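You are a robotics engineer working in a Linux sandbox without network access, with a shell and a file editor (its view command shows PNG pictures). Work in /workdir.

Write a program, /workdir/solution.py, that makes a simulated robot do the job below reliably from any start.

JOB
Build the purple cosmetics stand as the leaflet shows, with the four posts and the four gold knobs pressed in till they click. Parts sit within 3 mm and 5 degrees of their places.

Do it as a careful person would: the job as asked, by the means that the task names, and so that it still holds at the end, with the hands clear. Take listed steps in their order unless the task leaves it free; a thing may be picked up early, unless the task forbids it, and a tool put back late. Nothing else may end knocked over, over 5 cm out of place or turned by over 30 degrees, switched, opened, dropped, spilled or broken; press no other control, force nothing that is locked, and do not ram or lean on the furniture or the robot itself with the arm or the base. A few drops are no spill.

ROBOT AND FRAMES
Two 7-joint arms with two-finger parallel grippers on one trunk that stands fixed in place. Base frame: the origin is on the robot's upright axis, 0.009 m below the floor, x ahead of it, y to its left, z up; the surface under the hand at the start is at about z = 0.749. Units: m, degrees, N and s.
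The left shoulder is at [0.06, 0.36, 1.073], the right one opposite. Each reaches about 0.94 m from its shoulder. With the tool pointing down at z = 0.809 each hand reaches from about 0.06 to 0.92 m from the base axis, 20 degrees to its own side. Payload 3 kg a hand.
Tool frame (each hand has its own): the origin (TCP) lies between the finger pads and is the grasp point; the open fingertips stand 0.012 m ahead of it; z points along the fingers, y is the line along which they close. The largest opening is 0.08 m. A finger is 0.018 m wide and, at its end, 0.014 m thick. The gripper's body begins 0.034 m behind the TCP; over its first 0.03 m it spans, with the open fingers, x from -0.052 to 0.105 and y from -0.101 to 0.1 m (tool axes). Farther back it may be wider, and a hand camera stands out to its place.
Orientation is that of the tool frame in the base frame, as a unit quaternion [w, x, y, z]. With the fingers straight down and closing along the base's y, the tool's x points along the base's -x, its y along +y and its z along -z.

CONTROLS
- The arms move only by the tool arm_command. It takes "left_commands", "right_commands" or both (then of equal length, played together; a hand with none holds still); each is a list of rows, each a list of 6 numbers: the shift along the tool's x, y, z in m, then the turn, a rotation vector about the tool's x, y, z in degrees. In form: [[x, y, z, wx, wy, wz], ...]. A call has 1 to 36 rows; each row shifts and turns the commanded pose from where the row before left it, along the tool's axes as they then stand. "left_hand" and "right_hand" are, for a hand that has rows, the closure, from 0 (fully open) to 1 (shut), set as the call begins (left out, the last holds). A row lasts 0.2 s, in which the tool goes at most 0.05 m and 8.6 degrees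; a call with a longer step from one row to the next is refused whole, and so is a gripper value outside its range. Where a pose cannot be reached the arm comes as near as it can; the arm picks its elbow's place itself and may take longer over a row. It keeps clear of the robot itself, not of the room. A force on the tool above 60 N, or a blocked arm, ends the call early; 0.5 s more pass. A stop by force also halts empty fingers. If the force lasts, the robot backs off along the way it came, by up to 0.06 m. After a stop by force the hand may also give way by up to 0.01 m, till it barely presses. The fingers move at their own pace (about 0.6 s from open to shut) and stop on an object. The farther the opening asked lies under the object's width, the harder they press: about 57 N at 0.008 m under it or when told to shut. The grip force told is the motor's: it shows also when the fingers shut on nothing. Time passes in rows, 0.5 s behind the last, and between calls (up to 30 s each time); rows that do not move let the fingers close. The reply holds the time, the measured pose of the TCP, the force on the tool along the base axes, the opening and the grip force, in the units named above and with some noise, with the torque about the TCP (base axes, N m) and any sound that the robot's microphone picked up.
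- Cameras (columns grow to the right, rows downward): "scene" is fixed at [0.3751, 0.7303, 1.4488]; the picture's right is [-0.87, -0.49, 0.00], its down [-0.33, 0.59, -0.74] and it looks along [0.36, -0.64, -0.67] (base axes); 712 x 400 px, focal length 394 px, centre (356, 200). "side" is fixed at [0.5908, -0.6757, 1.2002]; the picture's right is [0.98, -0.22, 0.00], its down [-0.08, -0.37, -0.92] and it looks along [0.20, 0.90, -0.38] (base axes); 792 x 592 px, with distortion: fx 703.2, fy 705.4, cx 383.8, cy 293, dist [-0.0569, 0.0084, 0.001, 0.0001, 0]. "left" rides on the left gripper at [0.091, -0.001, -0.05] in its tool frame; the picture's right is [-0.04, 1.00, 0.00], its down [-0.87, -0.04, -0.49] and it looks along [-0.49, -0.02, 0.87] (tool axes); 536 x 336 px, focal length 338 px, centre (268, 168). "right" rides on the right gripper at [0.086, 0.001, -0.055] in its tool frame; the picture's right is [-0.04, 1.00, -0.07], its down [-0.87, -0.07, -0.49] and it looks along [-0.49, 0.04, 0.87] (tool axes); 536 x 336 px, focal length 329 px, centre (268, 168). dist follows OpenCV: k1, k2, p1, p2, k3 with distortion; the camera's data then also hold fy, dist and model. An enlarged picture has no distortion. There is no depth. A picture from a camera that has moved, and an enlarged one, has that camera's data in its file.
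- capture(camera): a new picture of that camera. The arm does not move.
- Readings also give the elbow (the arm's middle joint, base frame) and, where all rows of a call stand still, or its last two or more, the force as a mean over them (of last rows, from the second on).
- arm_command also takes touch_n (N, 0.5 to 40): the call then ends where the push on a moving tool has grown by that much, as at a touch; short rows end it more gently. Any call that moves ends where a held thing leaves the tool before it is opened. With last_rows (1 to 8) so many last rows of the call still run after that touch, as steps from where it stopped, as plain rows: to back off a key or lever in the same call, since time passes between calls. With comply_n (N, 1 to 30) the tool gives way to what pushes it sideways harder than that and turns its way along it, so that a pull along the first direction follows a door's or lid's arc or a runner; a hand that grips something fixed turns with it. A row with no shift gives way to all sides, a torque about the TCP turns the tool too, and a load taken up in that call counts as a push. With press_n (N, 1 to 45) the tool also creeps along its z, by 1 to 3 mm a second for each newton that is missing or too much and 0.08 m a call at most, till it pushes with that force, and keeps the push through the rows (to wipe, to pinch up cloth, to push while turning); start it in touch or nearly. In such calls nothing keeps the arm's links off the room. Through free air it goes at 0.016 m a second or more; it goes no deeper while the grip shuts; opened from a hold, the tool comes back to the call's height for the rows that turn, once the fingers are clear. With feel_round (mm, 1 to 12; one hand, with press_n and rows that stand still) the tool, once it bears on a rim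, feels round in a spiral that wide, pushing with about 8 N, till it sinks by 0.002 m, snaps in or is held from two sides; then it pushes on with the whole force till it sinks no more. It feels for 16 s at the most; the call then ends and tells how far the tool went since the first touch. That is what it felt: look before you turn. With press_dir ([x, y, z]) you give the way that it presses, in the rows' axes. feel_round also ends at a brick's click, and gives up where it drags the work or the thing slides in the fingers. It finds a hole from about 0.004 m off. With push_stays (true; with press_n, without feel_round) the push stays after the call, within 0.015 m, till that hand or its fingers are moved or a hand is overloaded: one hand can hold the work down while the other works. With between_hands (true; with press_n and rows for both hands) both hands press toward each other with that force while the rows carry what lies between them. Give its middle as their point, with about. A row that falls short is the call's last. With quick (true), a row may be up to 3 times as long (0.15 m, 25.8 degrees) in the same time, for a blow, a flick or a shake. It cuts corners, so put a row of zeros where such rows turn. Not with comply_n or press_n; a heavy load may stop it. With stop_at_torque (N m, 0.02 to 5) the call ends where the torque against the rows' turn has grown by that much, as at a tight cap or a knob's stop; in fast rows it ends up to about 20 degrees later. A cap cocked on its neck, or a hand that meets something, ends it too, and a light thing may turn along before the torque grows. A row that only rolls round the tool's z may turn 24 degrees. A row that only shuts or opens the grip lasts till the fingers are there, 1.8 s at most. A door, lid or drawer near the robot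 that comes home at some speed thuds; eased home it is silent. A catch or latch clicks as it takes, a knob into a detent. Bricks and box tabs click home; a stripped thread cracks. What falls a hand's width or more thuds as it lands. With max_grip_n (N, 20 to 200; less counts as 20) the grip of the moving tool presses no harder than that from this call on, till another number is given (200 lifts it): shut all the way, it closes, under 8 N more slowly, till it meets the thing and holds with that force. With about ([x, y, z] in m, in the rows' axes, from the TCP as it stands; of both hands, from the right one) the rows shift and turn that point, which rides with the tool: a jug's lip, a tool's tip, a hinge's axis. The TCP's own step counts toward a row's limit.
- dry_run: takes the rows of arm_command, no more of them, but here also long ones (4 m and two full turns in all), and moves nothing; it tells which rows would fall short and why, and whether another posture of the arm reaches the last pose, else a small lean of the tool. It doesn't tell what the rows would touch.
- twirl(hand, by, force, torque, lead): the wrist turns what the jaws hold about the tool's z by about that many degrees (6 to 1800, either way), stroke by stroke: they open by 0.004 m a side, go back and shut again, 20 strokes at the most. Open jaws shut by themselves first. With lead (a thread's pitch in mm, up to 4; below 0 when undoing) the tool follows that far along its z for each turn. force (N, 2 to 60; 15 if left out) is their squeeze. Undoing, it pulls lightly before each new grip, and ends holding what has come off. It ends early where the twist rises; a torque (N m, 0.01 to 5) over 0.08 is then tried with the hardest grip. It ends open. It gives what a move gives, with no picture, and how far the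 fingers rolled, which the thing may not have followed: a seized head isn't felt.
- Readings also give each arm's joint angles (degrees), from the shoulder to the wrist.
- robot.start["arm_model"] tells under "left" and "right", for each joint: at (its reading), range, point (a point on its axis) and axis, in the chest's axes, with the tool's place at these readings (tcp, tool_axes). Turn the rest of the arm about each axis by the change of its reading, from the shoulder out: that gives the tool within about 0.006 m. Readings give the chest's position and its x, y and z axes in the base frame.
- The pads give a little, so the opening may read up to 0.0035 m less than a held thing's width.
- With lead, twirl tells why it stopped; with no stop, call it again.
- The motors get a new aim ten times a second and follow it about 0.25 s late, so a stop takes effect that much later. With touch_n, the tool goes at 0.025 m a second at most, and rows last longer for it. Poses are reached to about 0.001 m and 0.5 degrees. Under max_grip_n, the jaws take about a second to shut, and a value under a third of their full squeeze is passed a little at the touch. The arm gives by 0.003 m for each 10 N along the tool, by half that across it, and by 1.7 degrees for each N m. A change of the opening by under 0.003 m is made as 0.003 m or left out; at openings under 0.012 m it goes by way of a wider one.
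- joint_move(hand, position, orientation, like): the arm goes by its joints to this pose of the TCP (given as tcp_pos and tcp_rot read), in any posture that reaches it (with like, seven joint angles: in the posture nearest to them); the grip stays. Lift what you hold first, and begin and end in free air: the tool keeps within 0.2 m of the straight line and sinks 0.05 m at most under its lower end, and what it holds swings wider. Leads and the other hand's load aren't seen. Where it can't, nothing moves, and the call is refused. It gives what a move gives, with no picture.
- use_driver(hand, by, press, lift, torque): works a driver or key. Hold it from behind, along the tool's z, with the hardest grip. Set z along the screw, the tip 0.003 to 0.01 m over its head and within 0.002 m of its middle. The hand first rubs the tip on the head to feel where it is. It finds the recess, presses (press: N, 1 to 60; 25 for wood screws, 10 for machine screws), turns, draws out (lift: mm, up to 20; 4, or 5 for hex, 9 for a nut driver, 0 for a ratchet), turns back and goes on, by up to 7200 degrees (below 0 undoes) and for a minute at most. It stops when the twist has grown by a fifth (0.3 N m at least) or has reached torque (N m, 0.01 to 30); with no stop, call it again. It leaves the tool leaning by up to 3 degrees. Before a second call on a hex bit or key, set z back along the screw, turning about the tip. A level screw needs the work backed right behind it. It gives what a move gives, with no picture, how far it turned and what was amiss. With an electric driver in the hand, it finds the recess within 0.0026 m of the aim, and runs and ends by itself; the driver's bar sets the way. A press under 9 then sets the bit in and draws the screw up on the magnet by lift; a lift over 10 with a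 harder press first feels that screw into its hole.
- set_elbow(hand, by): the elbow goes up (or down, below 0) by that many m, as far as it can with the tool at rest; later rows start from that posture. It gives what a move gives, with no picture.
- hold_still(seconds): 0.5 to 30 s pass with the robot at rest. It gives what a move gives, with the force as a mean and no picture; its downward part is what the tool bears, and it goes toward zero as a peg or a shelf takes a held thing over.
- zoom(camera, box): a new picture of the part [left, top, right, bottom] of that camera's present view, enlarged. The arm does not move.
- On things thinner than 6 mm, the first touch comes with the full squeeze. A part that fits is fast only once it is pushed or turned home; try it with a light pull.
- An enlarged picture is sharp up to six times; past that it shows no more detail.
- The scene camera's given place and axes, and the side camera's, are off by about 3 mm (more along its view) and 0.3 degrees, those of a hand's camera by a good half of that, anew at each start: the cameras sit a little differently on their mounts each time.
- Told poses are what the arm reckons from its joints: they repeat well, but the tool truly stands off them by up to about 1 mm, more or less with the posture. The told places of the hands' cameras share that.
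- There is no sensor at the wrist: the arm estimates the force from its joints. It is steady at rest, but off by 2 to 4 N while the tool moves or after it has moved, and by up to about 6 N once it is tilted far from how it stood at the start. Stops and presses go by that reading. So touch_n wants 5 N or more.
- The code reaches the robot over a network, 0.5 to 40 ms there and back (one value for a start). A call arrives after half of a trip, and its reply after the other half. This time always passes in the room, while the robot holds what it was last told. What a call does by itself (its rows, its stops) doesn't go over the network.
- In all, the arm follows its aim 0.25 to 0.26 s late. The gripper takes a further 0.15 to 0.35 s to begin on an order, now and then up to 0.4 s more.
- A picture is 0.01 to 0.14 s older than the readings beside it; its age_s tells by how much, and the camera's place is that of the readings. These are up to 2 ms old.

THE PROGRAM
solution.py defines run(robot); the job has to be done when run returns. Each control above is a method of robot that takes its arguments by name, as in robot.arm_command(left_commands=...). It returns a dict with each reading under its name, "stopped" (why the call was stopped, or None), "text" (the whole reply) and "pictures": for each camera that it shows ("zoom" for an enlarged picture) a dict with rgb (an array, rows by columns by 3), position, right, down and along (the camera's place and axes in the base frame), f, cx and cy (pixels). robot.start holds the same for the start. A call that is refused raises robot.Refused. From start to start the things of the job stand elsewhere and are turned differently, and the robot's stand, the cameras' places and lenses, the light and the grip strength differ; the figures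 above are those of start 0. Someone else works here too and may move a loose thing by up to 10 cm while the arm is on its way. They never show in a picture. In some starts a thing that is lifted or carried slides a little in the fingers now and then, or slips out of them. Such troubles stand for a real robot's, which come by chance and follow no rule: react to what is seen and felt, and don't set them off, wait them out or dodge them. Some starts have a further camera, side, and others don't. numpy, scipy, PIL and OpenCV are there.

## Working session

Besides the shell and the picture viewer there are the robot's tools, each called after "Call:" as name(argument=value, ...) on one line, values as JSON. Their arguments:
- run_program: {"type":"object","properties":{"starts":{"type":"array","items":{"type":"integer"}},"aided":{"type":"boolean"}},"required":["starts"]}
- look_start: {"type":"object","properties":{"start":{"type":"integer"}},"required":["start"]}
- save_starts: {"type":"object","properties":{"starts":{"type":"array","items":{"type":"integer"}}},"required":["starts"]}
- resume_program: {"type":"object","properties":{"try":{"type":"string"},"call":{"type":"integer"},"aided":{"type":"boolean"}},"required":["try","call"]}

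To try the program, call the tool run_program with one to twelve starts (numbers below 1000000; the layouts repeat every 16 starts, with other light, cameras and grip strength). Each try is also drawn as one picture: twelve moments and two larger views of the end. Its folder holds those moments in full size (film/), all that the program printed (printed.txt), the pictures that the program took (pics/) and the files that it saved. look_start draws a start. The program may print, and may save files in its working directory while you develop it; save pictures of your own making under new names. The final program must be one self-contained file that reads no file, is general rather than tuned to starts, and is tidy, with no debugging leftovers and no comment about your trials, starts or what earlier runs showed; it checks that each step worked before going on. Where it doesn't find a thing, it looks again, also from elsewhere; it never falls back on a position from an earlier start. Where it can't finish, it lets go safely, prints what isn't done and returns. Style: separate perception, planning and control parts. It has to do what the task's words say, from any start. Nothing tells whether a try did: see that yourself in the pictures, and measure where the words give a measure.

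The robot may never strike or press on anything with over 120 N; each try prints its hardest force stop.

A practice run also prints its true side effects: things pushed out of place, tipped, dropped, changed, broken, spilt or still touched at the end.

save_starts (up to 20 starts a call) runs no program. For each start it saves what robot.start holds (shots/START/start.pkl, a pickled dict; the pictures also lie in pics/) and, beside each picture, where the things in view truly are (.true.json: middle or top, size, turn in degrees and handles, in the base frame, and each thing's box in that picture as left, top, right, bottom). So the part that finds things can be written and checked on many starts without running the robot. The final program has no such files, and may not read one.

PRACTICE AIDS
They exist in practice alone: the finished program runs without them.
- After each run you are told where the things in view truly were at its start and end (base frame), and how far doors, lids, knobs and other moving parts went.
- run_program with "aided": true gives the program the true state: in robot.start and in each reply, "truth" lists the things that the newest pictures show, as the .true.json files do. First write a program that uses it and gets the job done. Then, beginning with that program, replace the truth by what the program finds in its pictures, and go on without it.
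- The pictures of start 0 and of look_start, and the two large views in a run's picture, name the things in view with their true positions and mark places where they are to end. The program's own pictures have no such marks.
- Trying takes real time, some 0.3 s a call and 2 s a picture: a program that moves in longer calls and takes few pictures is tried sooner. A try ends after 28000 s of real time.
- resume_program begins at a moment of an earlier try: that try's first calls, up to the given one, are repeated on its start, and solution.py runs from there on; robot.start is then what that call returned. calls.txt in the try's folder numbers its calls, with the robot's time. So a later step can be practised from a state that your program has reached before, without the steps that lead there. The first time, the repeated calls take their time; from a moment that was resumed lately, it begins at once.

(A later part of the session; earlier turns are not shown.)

View /tmp/m.png

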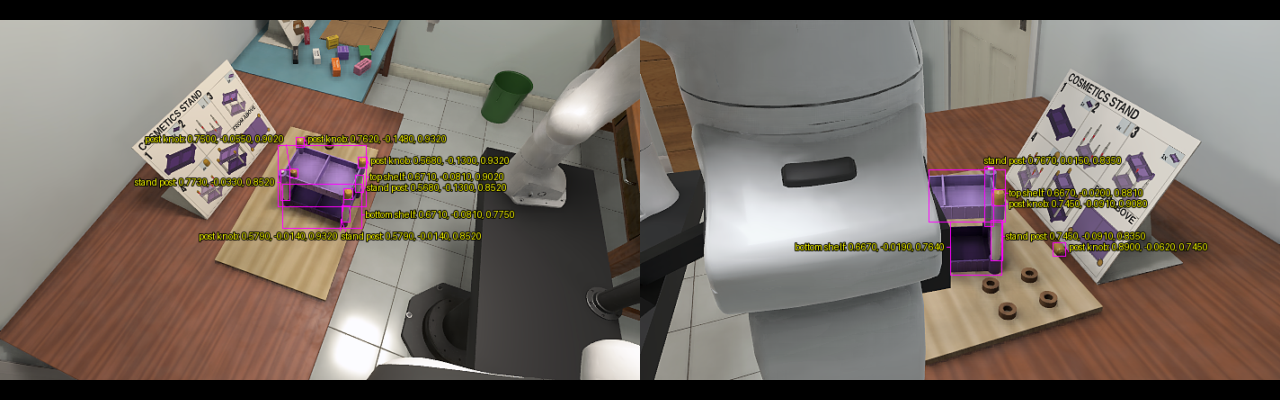

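```bash
cd /workdir; ls; wc -l src/*.py; cat src/e_plan.py
```

```text
bak
dev
pics
runs
shots
solution.py
src
start0
   346 src/a_geometry.py
   270 src/b_fit.py
   354 src/c_find.py
   212 src/d_motion.py
   429 src/e_plan.py
   201 src/f_control.py
   542 src/g_task.py
  2354 total


# ======================================================================================================
# Planning: viewpoints, grasps and places
# ======================================================================================================

def thinned(points, count):
    return points[np.random.default_rng(0).permutation(len(points))[:count]]


def widened(points):
    return (thinned(points, 300)[:, None] + grid(*[[-0.014, 0.014]] * 3)).reshape(-1, 3)


def viewpoints(arm, aims, distances, subjects, earlier, terrain, other_arm):
    """Tool poses, best first, from which the camera sees most of the subjects, and not as the earlier views did.

    subjects: pairs of points and of the bodies that may hide them.
    """
    poses = [arm.pose]
    for azimuth, slope in product(np.arange(0, 360, 20) * DEG, np.array([34, 48, 62]) * DEG):
        camera = turn(Z, azimuth) @ turn(Y, slope - np.pi / 2) @ DOWN @ turn(Z, np.pi / 2)
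        past_fingers = turn(X, -7 * DEG) @ inverse(arm.mount)
        poses += [shift(aim) @ camera @ shift(-distance * Z) @ past_fingers for aim in aims for distance in distances]
    poses = np.array(poses)
    travel = np.abs(arm.kinematics.way(poses) - arm.kinematics.way(arm.pose)) @ np.repeat([0.15, 0.02], [3, 4])
    cost = 0.2 * arm.kinematics.strain(poses, spare=15 * DEG) + travel + 0.05
    cost[gap_between(arm.kinematics.envelope(poses), other_arm) < 2 * ARM_MARGIN] = np.inf
    cost[lift_needed(arm.kinematics, shift(-0.01 * Z) @ poses, arm.opening, arm.load, terrain) > 0] = np.inf
    cost[0], options = 0, []
    seen_before = [[(unit(view.eye - points), view.shows(points, hiding)) for view in earlier]
                   for points, hiding in subjects]
    for k in np.flatnonzero(np.isfinite(cost)):
        sight, gains = arm.sight(poses[k]), []
        for (points, hiding), before in zip(subjects, seen_before):
            worth = sight.shows(points, hiding) * ramp(norm(points - sight.eye), 2.2 * max(distances), min(distances))
            for ray, shown in before:
                worth = worth * np.where(shown, 0.1 + 0.7 * ramp(norm(unit(sight.eye - points) - ray), 0, 0.9), 1)
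            gains.append(worth.mean())
        options.append((cost[k] - np.mean(np.log(np.add(gains, 0.005))), k))
    return [poses[k] for _, k in sorted(options)]


@dataclass
class Hold:
    """A way to hold a part: the tool's pose in the part's frame, up to a turn about the part's axis."""
    pose: np.ndarray
    width: float
    opening: float
    cost: float


def side_holds(scale, width, first, last, heights, cost):
    """(Pose, width, cost) of the grips that have enough of a round stretch of a part (given in mm) in the pads."""
    axis = np.arange(first + 0.25, last, 0.5)[:, None] * Z * MM * scale
    half_width, _, _, back, tip = np.array(FINGER[0]) * MM
    for height, pitch, off in product(heights, range(-165, 181, 15), (0, 3, 6, 8.5)):
        pose = shift(np.array([off * np.sign(pitch), 0, height]) * MM) @ turn(Y, pitch * DEG) @ DOWN
        x, _, z = apply(inverse(pose), axis).T
        length = 0.5 * np.sum((np.abs(x) < half_width) & (z > back) & (z < tip))
        if length > 6 and (pitch or not off):
            slant = 0.3 * min(abs(pitch) / 45, 1.2) ** 2
            yield pose, width * MM * scale, cost + slant + 0.06 * off + 0.1 * max(0, 11 - length)


def end_holds(scale):
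    """(Pose, width, cost) of the grips on the two ends of a knob."""
    for side, (x, z) in product((1, -1), [(0, 4), (3, 6), (-3, 6), (6, 9), (-6, 9)]):
        pose = shift(KNOB.middle * scale) @ turn(X, side * np.pi / 2) @ shift(np.array([x, 0, -z]) * MM)
        yield pose, 2 * KNOB.middle[2] * scale, 1.1 + (x / 8) ** 2


def wall_holds(scale):
    """(Pose, width, cost) of the grips on a shelf's divider and its walls; the nearer its middle, the better."""
    places = [(0, 0, 90), (0, 28, 90), (0, -28, 90), *product((24, -24), (56, -56), [0]), (94, 0, 90), (-94, 0, 90)]
    for (x, y, yaw), pitch in product(places, span(45, 7.5)):
        place = np.array([x * scale, y * scale, 23]) * MM
        pose = shift(place) @ turn(Z, yaw * DEG) @ turn(Y, pitch * DEG) @ DOWN
        yield pose, 0.004 * scale, abs(pitch) / 200 + np.hypot(x, y) / 50


@lru_cache(maxsize=None)
def holds(shape, scale):
    """All holds, plainest first."""
    if shape is POST:
        grips = [*side_holds(scale, 11, 106, 146, [106 * scale + 18.5, 106 * scale + 21], 0),
                 *side_holds(scale, 18, 16, 106, [66 * scale], 0.6),
                 *side_holds(scale, 18, 16, 106, np.array([24, 45, 83, 98]) * scale, 1.2)]
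    elif shape is KNOB:
        grips = [*side_holds(scale, 22, 0, 16, [16, 18, 13, 10, 7, 3], 0), *end_holds(scale)]
    else:
        grips = wall_holds(scale)
    result = [Hold(pose, width, width + 2 * gap * MM, cost + 0.1 * (8 - gap))
              for (pose, width, cost), gap in product(grips, (8, 3.5))]
    return sorted((hold for hold in result if hand(hold.pose, hold.opening).distance(shape.skin * scale).min() > MM),
                  key=lambda hold: hold.cost)


def same_poses(shape, poses):
    """The poses with all the turns about the shape's axis that leave it alike."""
    turns = turn(Z, np.arange(0, 360, 7.5 if shape.round else 180) * DEG)
    return (np.reshape(poses, (-1, 1, 4, 4)) @ turns).reshape(-1, 4, 4)


def pose_costs(kinematics, poses, opening, terrain, load=None):
    """For each tool pose, how steep, cramped and far it is; inf where the arm can't be there and rise from there."""
    def cramped(body, margin, penalty):
        return lambda some: np.where(terrain.headroom(apply(some, body.skin), margin * MM) < 1.5 * MM, penalty, 0)

    def awkward(some):
        twist = kinematics.way(some)[:, 6] - kinematics.easy_yaw(origin(some))
        failures = sum(ramp(pose_gap(some, pose), 0.07, 0.02) for pose in kinematics.shunned)
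        return kinematics.strain(some) + 0.04 * twist ** 2 + np.interp(failures, [0, 1, 2.2], [0, 0.5, 3], right=np.inf)

    def hemmed_in(some):
        low = np.interp(limb_room(kinematics, some, terrain), [0, 0.03], [1, 0], left=np.inf)
        return low + 0.2 * rising_strain(kinematics, some, opening, load, terrain)

    def crossed(some):
        return np.where(gap_between(kinematics.envelope(some), kinematics.other_parked) < 2 * ARM_MARGIN, np.inf, 0)

    tips, whole = fingers(AT_TOOL, opening), hand(AT_TOOL, opening)
    cost = np.where(lean_of(poses) < 63 * DEG, 0.3 * (lean_of(poses) / (45 * DEG)) ** 2, np.inf)
    for judge in (cramped(tips, 2, np.inf), cramped(whole, 2, np.inf), awkward, hemmed_in, crossed,
                  cramped(whole, 4, 1.0), cramped(whole, 8, 0.4), cramped(whole, 14, 0.15)):
        able = np.isfinite(cost)
        if able.any():
            cost[able] += judge(poses[able])
    return cost


def as_held(part, hold):
    return replace(part, pose=inverse(hold.pose))


def placings(arm, load, hold, goals, terrain):
    """For each goal, the least cost of having the load (a body in the tool frame) there, and the tool's pose then."""
    poses = same_poses(load.shape, [goal.pose for goal in goals]) @ inverse(load.pose)
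    costs = pose_costs(arm.kinematics, poses, hold.opening, terrain, load)
    able, shut = np.flatnonzero(np.isfinite(costs)), fingers(AT_TOOL, hold.width)
    costs[able[terrain.headroom(apply(poses[able], shut.skin), 2 * MM) < -2 * MM]] = np.inf
    costs = costs.reshape(len(goals), -1)
    best = poses.reshape(len(goals), -1, 4, 4)[range(len(goals)), costs.argmin(1)]
    return costs.min(1) + [goal.cost for goal in goals], best


def best_placing(arm, load, hold, goals, terrain):
    """(Cost, tool pose, goal) for the best of the goals."""
    costs, poses = placings(arm, load, hold, goals, terrain)
    return costs.min(), poses[costs.argmin()], goals[costs.argmin()]


@dataclass
class Goal:
    """A pose for a part: on a seat of the stand, or else set down."""
    pose: np.ndarray
    cost: float = 0.0
    seat: int = None


@dataclass
class Transfer:
    """How a part is to be taken so that it can get to its goal."""
    cost: float
    arm: object
    part: Body
    hold: Hold
    grasp: np.ndarray
    goal: Goal


def plan_transfer(arms, scene, part, goals, limit=np.inf):
    """The best transfer of the part to one of the goals that costs less than the limit, or None."""
    terrain, best = terrain_of(scene, part), None
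    for hold, arm in product(holds(part.shape, part.scale) if goals else (), arms):
        if hold.cost < limit and norm(part.centre - arm.kinematics.shoulder) < 1.02:
            cost, grasp, _ = best_placing(arm, as_held(part, hold), hold, [Goal(part.pose)], terrain)
            if hold.cost + cost < limit:
                more, _, goal = best_placing(arm, as_held(part, hold), hold, goals, terrain)
                if hold.cost + cost + more < limit:
                    best = Transfer(hold.cost + cost + more, arm, part, hold, grasp, goal)
                    limit = best.cost - 0.1
    return best


def seat_goals(scene):
    return [Goal(scene.seat(n).pose, seat=n) for n in scene.due() if n not in scene.seated]


def distances_from(cells):
    return ndimage.distance_transform_edt(~cells) * Terrain.CELL


def crowding(terrain, floor, radius=0.0):
    """A map of how hemmed in a part on this floor is: by anything close to it, and by tall things farther off."""
    low, tall = [distances_from(terrain.height > floor + height) - radius for height in (0.004, 0.05)]
    return ramp(low, 0.05, 0) + 2 * ramp(tall, 0.12, 0)


def overreach(arms):
    """Per arm, a map of how far places are out of its easy reach."""
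    return np.array([np.maximum(norm((Terrain.places() - arm.kinematics.shoulder)[..., :2]) - 0.72, 0) for arm in arms])


def free_places(arms, scene, part, terrain):
    """Some roomy places on the board or at its ends for the part, as near to it and to the arms as may be."""
    board, places, far = scene.board, Terrain.places(), overreach(arms)
    floor, radius = ground(board, places), norm(part.shape.skin[:, :2]).max() * part.scale
    beyond = np.any(np.abs(board.local(places)[..., :2]) > BOARD.boxes[0, :2, 1] + (0.18 * part.shape.round, 0), -1)
    inside = distances_from(beyond | (np.abs(inset(board, places)) < Terrain.CELL))
    cost = crowding(terrain, floor, radius) + ramp(inside - radius, 0.04, 0) + 5 * far.min(0) + 2 * far.max(0)
    cost += 2 * norm((places - part.centre)[..., :2])
    cost[np.minimum(inside, distances_from(terrain.height > floor + 2 * MM)) < 0.6 * radius + 0.01] = np.inf
    chosen = []
    while len(chosen) < 12 and np.isfinite(cost.min()):
        cell = np.unravel_index(cost.argmin(), cost.shape)
        chosen.append((cost[cell], places[cell] + floor[cell] * Z))
        cost[norm(places - places[cell]) < 0.07] = np.inf
    return chosen


RESTING_TILTS = {POST: (0, 90), KNOB: (0, 90), BOTTOM: (0,), TOP: (0,)}


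def resting_goals(arms, scene, part, keep_free=()):
    """Free poses for the part to rest in: best upright, else lying."""
    terrain, goals = terrain_of(scene, part).with_bodies(keep_free), []
    for (cost, place), tilt in product(free_places(arms, scene, part, terrain), RESTING_TILTS[part.shape]):
        for yaw in [0] if part.shape.round and not tilt else range(0, 360, 30):
            lying = replace(part, pose=turn(Z, yaw * DEG) @ turn(Y, tilt * DEG))
            lowest = lying.at(part.shape.surface(1.3 * MM))[:, 2].min()
            lying = lying.moved(shift(place - lying.centre * (1, 1, 0) - lowest * Z))
            if terrain.headroom(lying.skin, 0.008) > -MM:
                goals.append(Goal(lying.pose, cost + tilt / 90))
    return goals


def plan_relay(arms, scene, part, goals):
    """A transfer that sets the part down where it can go on to the goals from, or at least lies more upright."""
    if not plan_transfer(arms, scene, part, [Goal(part.pose)]):
        return None
    terrain, stops = terrain_of(scene, part), resting_goals(arms, scene, part)
    onward = [8 if replace(part, pose=stop.pose).tilt < part.tilt - 15 * DEG else np.inf for stop in stops]
    for hold, arm in product([hold for hold in holds(part.shape, part.scale) if stops and hold.cost < 1.3], arms):
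        load = as_held(part, hold)
        cost = hold.cost + best_placing(arm, load, hold, goals, terrain)[0]
        if cost < 3:
            onward = np.minimum(onward, cost + placings(arm, load, hold, stops, terrain)[0])
    stops = [Goal(stop.pose, stop.cost + more) for stop, more in zip(stops, onward) if np.isfinite(more)]
    return plan_transfer(arms, scene, part, stops)


@dataclass
class Drag:
    """A level move of the hand that slides a thing along, gripped or just pushed."""
    cost: float
    arm: object
    opening: float
    start: np.ndarray
    move: np.ndarray


FORK = 0.012        # the opening with which the fingertips push
DRAG_SHARES = np.linspace(0.1, 1, 10)[:, None]


def free_moves(points, lengths, board, terrain):
    """The level moves of these lengths in which a thing with these points meets nothing and keeps to the ground."""
    ways = heading(bearing(board.pose[:3, 0]) + np.arange(0, 360, 15) * DEG)
    moves = np.concatenate([length * ways for length in lengths])
    rooms = np.array([terrain.headroom(points + (DRAG_SHARES * move)[:, None], 0) for move in moves])
    return moves[np.all((rooms > -0.003) & (rooms < 0.006), 1)]


def helpful_moves(moves, hardship):
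    """(Cost, move) for the moves that lessen the hardship, which is a function of the move."""
    gains = hardship(0 * Z) - np.array([hardship(move) + 2 * norm(move) for move in moves])
    return [(-5 * gain, move) for gain, move in zip(gains, moves) if gain > 0.03]


def cheapest_drags(options, shares, terrain, count):
    """The best few of one hand's drags, with the cost of its being at these shares of the way added."""
    if not options:
        return []
    poses = np.concatenate([shift(shares * drag.move) @ drag.start for drag in options])
    costs = pose_costs(options[0].arm.kinematics, poses, options[0].opening, terrain).reshape(len(options), -1).max(1)
    options = [replace(drag, cost=drag.cost + cost / 4) for drag, cost in zip(options, costs) if np.isfinite(cost)]
    return sorted(options, key=lambda drag: drag.cost)[:count]


def drags(arms, poses, opening, costs, moves, before, after):
    """Each arm's best drag by one of the moves from one of the tool poses. before, after: the terrains."""
    for arm in arms if moves else ():
        first = costs + pose_costs(arm.kinematics, poses, opening, before)
        options = [Drag(cost + first[k] / 2, arm, opening, poses[k], move)
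                   for k in np.argsort(first)[:30] if np.isfinite(first[k]) for cost, move in moves]
        yield from cheapest_drags(cheapest_drags(options, DRAG_SHARES[-1:], after, 20), DRAG_SHARES, after, 1)


def pinches(part):
    """(Tool poses, opening, costs) with a knob, however it lies, or the thick of a lying post between the pads."""
    if part.shape is KNOB:
        yaws, sideways, lengthways = range(0, 360, 10), span(6, 3), [0]
    else:
        yaws, sideways, lengthways = bearing(part.axis) / DEG + np.array([0, 180]), [0], range(-50, 26, 15)
    yaw, pitch, x, z, along = grid(yaws, span(60, 7.5), sideways, [3, 6, 9], lengthways).T
    centred = shift(part.centre + np.outer(along * MM, part.axis)) @ turn(Z, yaw * DEG) @ turn(Y, pitch * DEG) @ DOWN
    return centred @ shift(np.column_stack([x, 0 * x, -z]) * MM), 0.035 * part.scale, (x / 8) ** 2 + (z / 10) ** 2


def pushes(arms, part, points, moves, terrain):
    """Drags with the fingertips behind these points of a part, as low as they can go."""
    yaw, pitch = grid(range(0, 360, 90), span(45, 7.5)).T * DEG
    for cost, move in moves:
        poses, way = turn(Z, bearing(move) + yaw) @ turn(Y, pitch) @ DOWN, unit(move)
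        tips = apply(poses, fingers(AT_TOOL, FORK).skin)
        lowest = tips[..., 2].min(1)
        ends = np.where((tips[..., 2] < lowest[:, None] + 0.015)[..., None], tips, np.nan)
        places = points.mean(0) - np.nanmean(ends, 1)
        places += np.outer(np.min(points @ way) - np.nanmax(ends @ way, 1) - places @ way - 0.003, way)
        swept = tips + places[:, None] + np.vstack([0 * Z, DRAG_SHARES * move])[:, None, None]
        places[:, 2] += 0.0025 - terrain.headroom(swept, 2 * MM).min(0)
        costs = np.interp(points[:, 2].max() - lowest - places[:, 2], [0.003, 0.012], [3, 1.5], left=np.inf)
        costs[part.distance(tips + places[:, None]).min(1) < MM] = np.inf
        yield from drags(arms, shift(places) @ poses, FORK, costs, [(cost, move + 0.003 * way)], terrain, terrain)


def obstruction(arms, part, stand, around):
    """A function of the stand's move: how much it would then keep the arms from the part. stand, around: terrains."""
    poses, opening, costs = pinches(part)
    crowded, reaches = crowding(stand, part.skin[:, 2].min()), []
    for arm in arms:
        cost = costs + pose_costs(arm.kinematics, poses, opening, around)
        for k in thinned(np.flatnonzero(cost < cost.min() + 2), 60):
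            forearm = limb_underside(arm.kinematics, poses[k, None])[0] - 0.02 * Z
            reaches.append((cost[k], np.vstack([thinned(hand(poses[k], opening).skin, 1500), forearm])))

    def hardship(move):
        ease = sum(np.exp(-cost) for cost, points in reaches if stand.headroom(points - move, 0.014) > 0)
        return 0.4 * crowded[Terrain.cells(part.skin - move)].mean() - 0.15 * np.log(ease + 0.001)

    return hardship


def stand_drags(arms, scene, part):
    """Drags of the stand, by its upper shelf, out of the way to a part that lies on the board or the table."""
    bottom, roofed = scene.bottom, TOP_SEAT in scene.seated
    stand = Terrain(0).with_bodies([bottom, *map(scene.seat, scene.seated)])
    around = terrain_of(scene, part, bottom, *scene.seated)
    least_gap = min(bottom.distance(part.skin).min(), 0.003)
    moves = [move for move in free_moves(bottom.skin, np.arange(0.02, 0.21, 0.02), scene.board, around)
             if inset(scene.board, bottom.skin + move).min() > -0.004
             and bottom.distance(part.skin - (DRAG_SHARES * move)[:, None]).min() > least_gap]
    moves = helpful_moves(moves, obstruction(arms, part, stand, around))
    poses, widths, costs = map(np.array, zip(*wall_holds(bottom.scale)))
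    poses = np.concatenate(same_poses(TOP, (scene.seat(TOP_SEAT) if roofed else bottom).pose)[:, None] @ poses)
    before, after = terrain_of(scene, TOP_SEAT if roofed else bottom), around.with_bodies([part])
    return drags(arms, poses, widths[0] + 0.016, np.tile(costs, 2) + 1, moves, before, after)


def plan_drag(arms, scene, part):
    """The best drag after which a knob, or an end of a post, lies nearer or more in the open; or None."""
    terrain, skin = terrain_of(scene, part), part.at(part.shape.surface(5 * MM))
    hardship = crowding(terrain, skin[:, 2].min()) + 120 * overreach(arms).min(0) ** 2
    options = list(stand_drags(arms, scene, part)) if skin[:, 2].max() < top_of(scene.board) + 0.031 else []
    along = (skin - part.centre) @ part.axis
    for points in [skin] if part.shape is KNOB else [skin[along > 0.045], skin[along < -0.045]]:
        moves = helpful_moves(free_moves(points, (0.02, 0.04, 0.07), scene.board, terrain),
                              lambda move: hardship[Terrain.cells(points + move)].mean())
        options += pushes(arms, part, points, moves, terrain)
        options += drags(arms, *pinches(part), moves, terrain, terrain) if part.shape is KNOB else ()
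    return min(options, key=lambda drag: drag.cost, default=None)


def building_sites(arms, scene):
    """Poses for the bottom shelf, best first: wholly on the board, clear of the loose parts, in reach, and near."""
    bottom, board = scene.bottom, scene.board
    moves = grid(span(0.2, 0.01), span(0.2, 0.01), span(np.pi / 2, 10 * DEG))
    feet = (origin(bottom.pose) + moves) * (1, 1, 0) + top_of(board) * Z
    poses = shift(feet) @ turn(Z, bearing(bottom.pose[:3, 0]) + moves[:, 2])
    sockets = apply(poses, np.column_stack([CORNERS, np.zeros(4)]) * MM * bottom.scale)
    stays = ~moves.any(1) & (bottom.tilt < 1.5 * DEG)
    fits = inset(board, sockets).min(1) > np.where(stays, 0.01, 0.018)
    moves, poses, sockets, stays = moves[fits], poses[fits], sockets[fits], stays[fits]
    cost = np.where(stays, 0, 1.5 + 2 * norm(moves[:, :2]) + 0.15 * np.abs(moves[:, 2]))
    cost += ramp(board.local(sockets)[..., 1].max(1), 0.11, 0.15)
    half_size = BOTTOM.skin.max(0)[:2] * bottom.scale
    for body in scene.bodies(bottom):
        outside = np.abs(apply(inverse(poses), thinned(body.skin, 300))[..., :2]) - half_size
        gap = norm(np.maximum(outside, 0)).min(1)
        if body.shape is KNOB:
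            cost += 0.5 * ramp(gap, 0.06, 0.035)
        else:
            cost[~stays & (gap < (0.025 if body.shape is POST else 0.01))] = np.inf
            cost += 0.2 * ramp(gap, 0.05, 0.01)
        if body.shape is not RINGS:
            ends = origin(poses)[:, None] if body.shape is TOP else sockets
            far = [[ramp(norm((points - arm.kinematics.shoulder)[..., :2]), 0.74, 1.0) ** 2
                    for points in (ends, body.centre)] for arm in arms]
            cost += 3 * np.min([there.mean(1) + here for there, here in far], 0)
    return [Goal(poses[k], cost[k]) for k in np.argsort(cost)[:400] if np.isfinite(cost[k])]


def plan_clearing(arms, scene, site):
    """A transfer that takes away a knob which lies on the site or would be hard to take beside the stand, or None."""
    knobs = [body for body in scene.loose if body.shape is KNOB]
    built = replace(scene, bottom=replace(scene.bottom, pose=site), seated=set(range(TOP_SEAT + 1)), loose=knobs)
    seats = [Goal(built.seat(n).pose) for n in KNOB_SEATS]
    for knob in knobs:
        gap = built.bottom.distance(knob.centre)
        if gap < 0.02 or (gap < 0.06 and not plan_transfer(arms, built, knob, seats, limit=3)):
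            goals = [goal for goal in resting_goals(arms, scene, knob, built.bodies(*knobs))
                     if built.bottom.distance(replace(knob, pose=goal.pose).centre) > 0.07]
            transfer = plan_transfer(arms, scene, knob, goals)
            if transfer:
                return transfer
    return None


def fingertip_pose(arms, scene, seat):
    """(Arm, tool pose) with the shut fingers' tip on top of the seat's part, or None."""
    top = scene.seat(seat).at(2 * SEATS[seat][0].middle)
    half_width, tip = FINGER[0][0] * MM, FINGER[0][4] * MM
    poses = np.array([shift(top) @ turn(Z, yaw * DEG) @ turn(Y, pitch * DEG) @ DOWN
                      @ shift([half_width * np.sign(pitch), 0, -tip])
                      for yaw in range(0, 360, 15) for pitch in (0, -15, 15, -30, 30)])
    costs = np.array([pose_costs(arm.kinematics, poses, 0, terrain_of(scene, seat)) + lean_of(poses) for arm in arms])
    which, k = np.unravel_index(costs.argmin(), costs.shape)
    return (arms[which], poses[k]) if np.isfinite(costs.min()) else None
```

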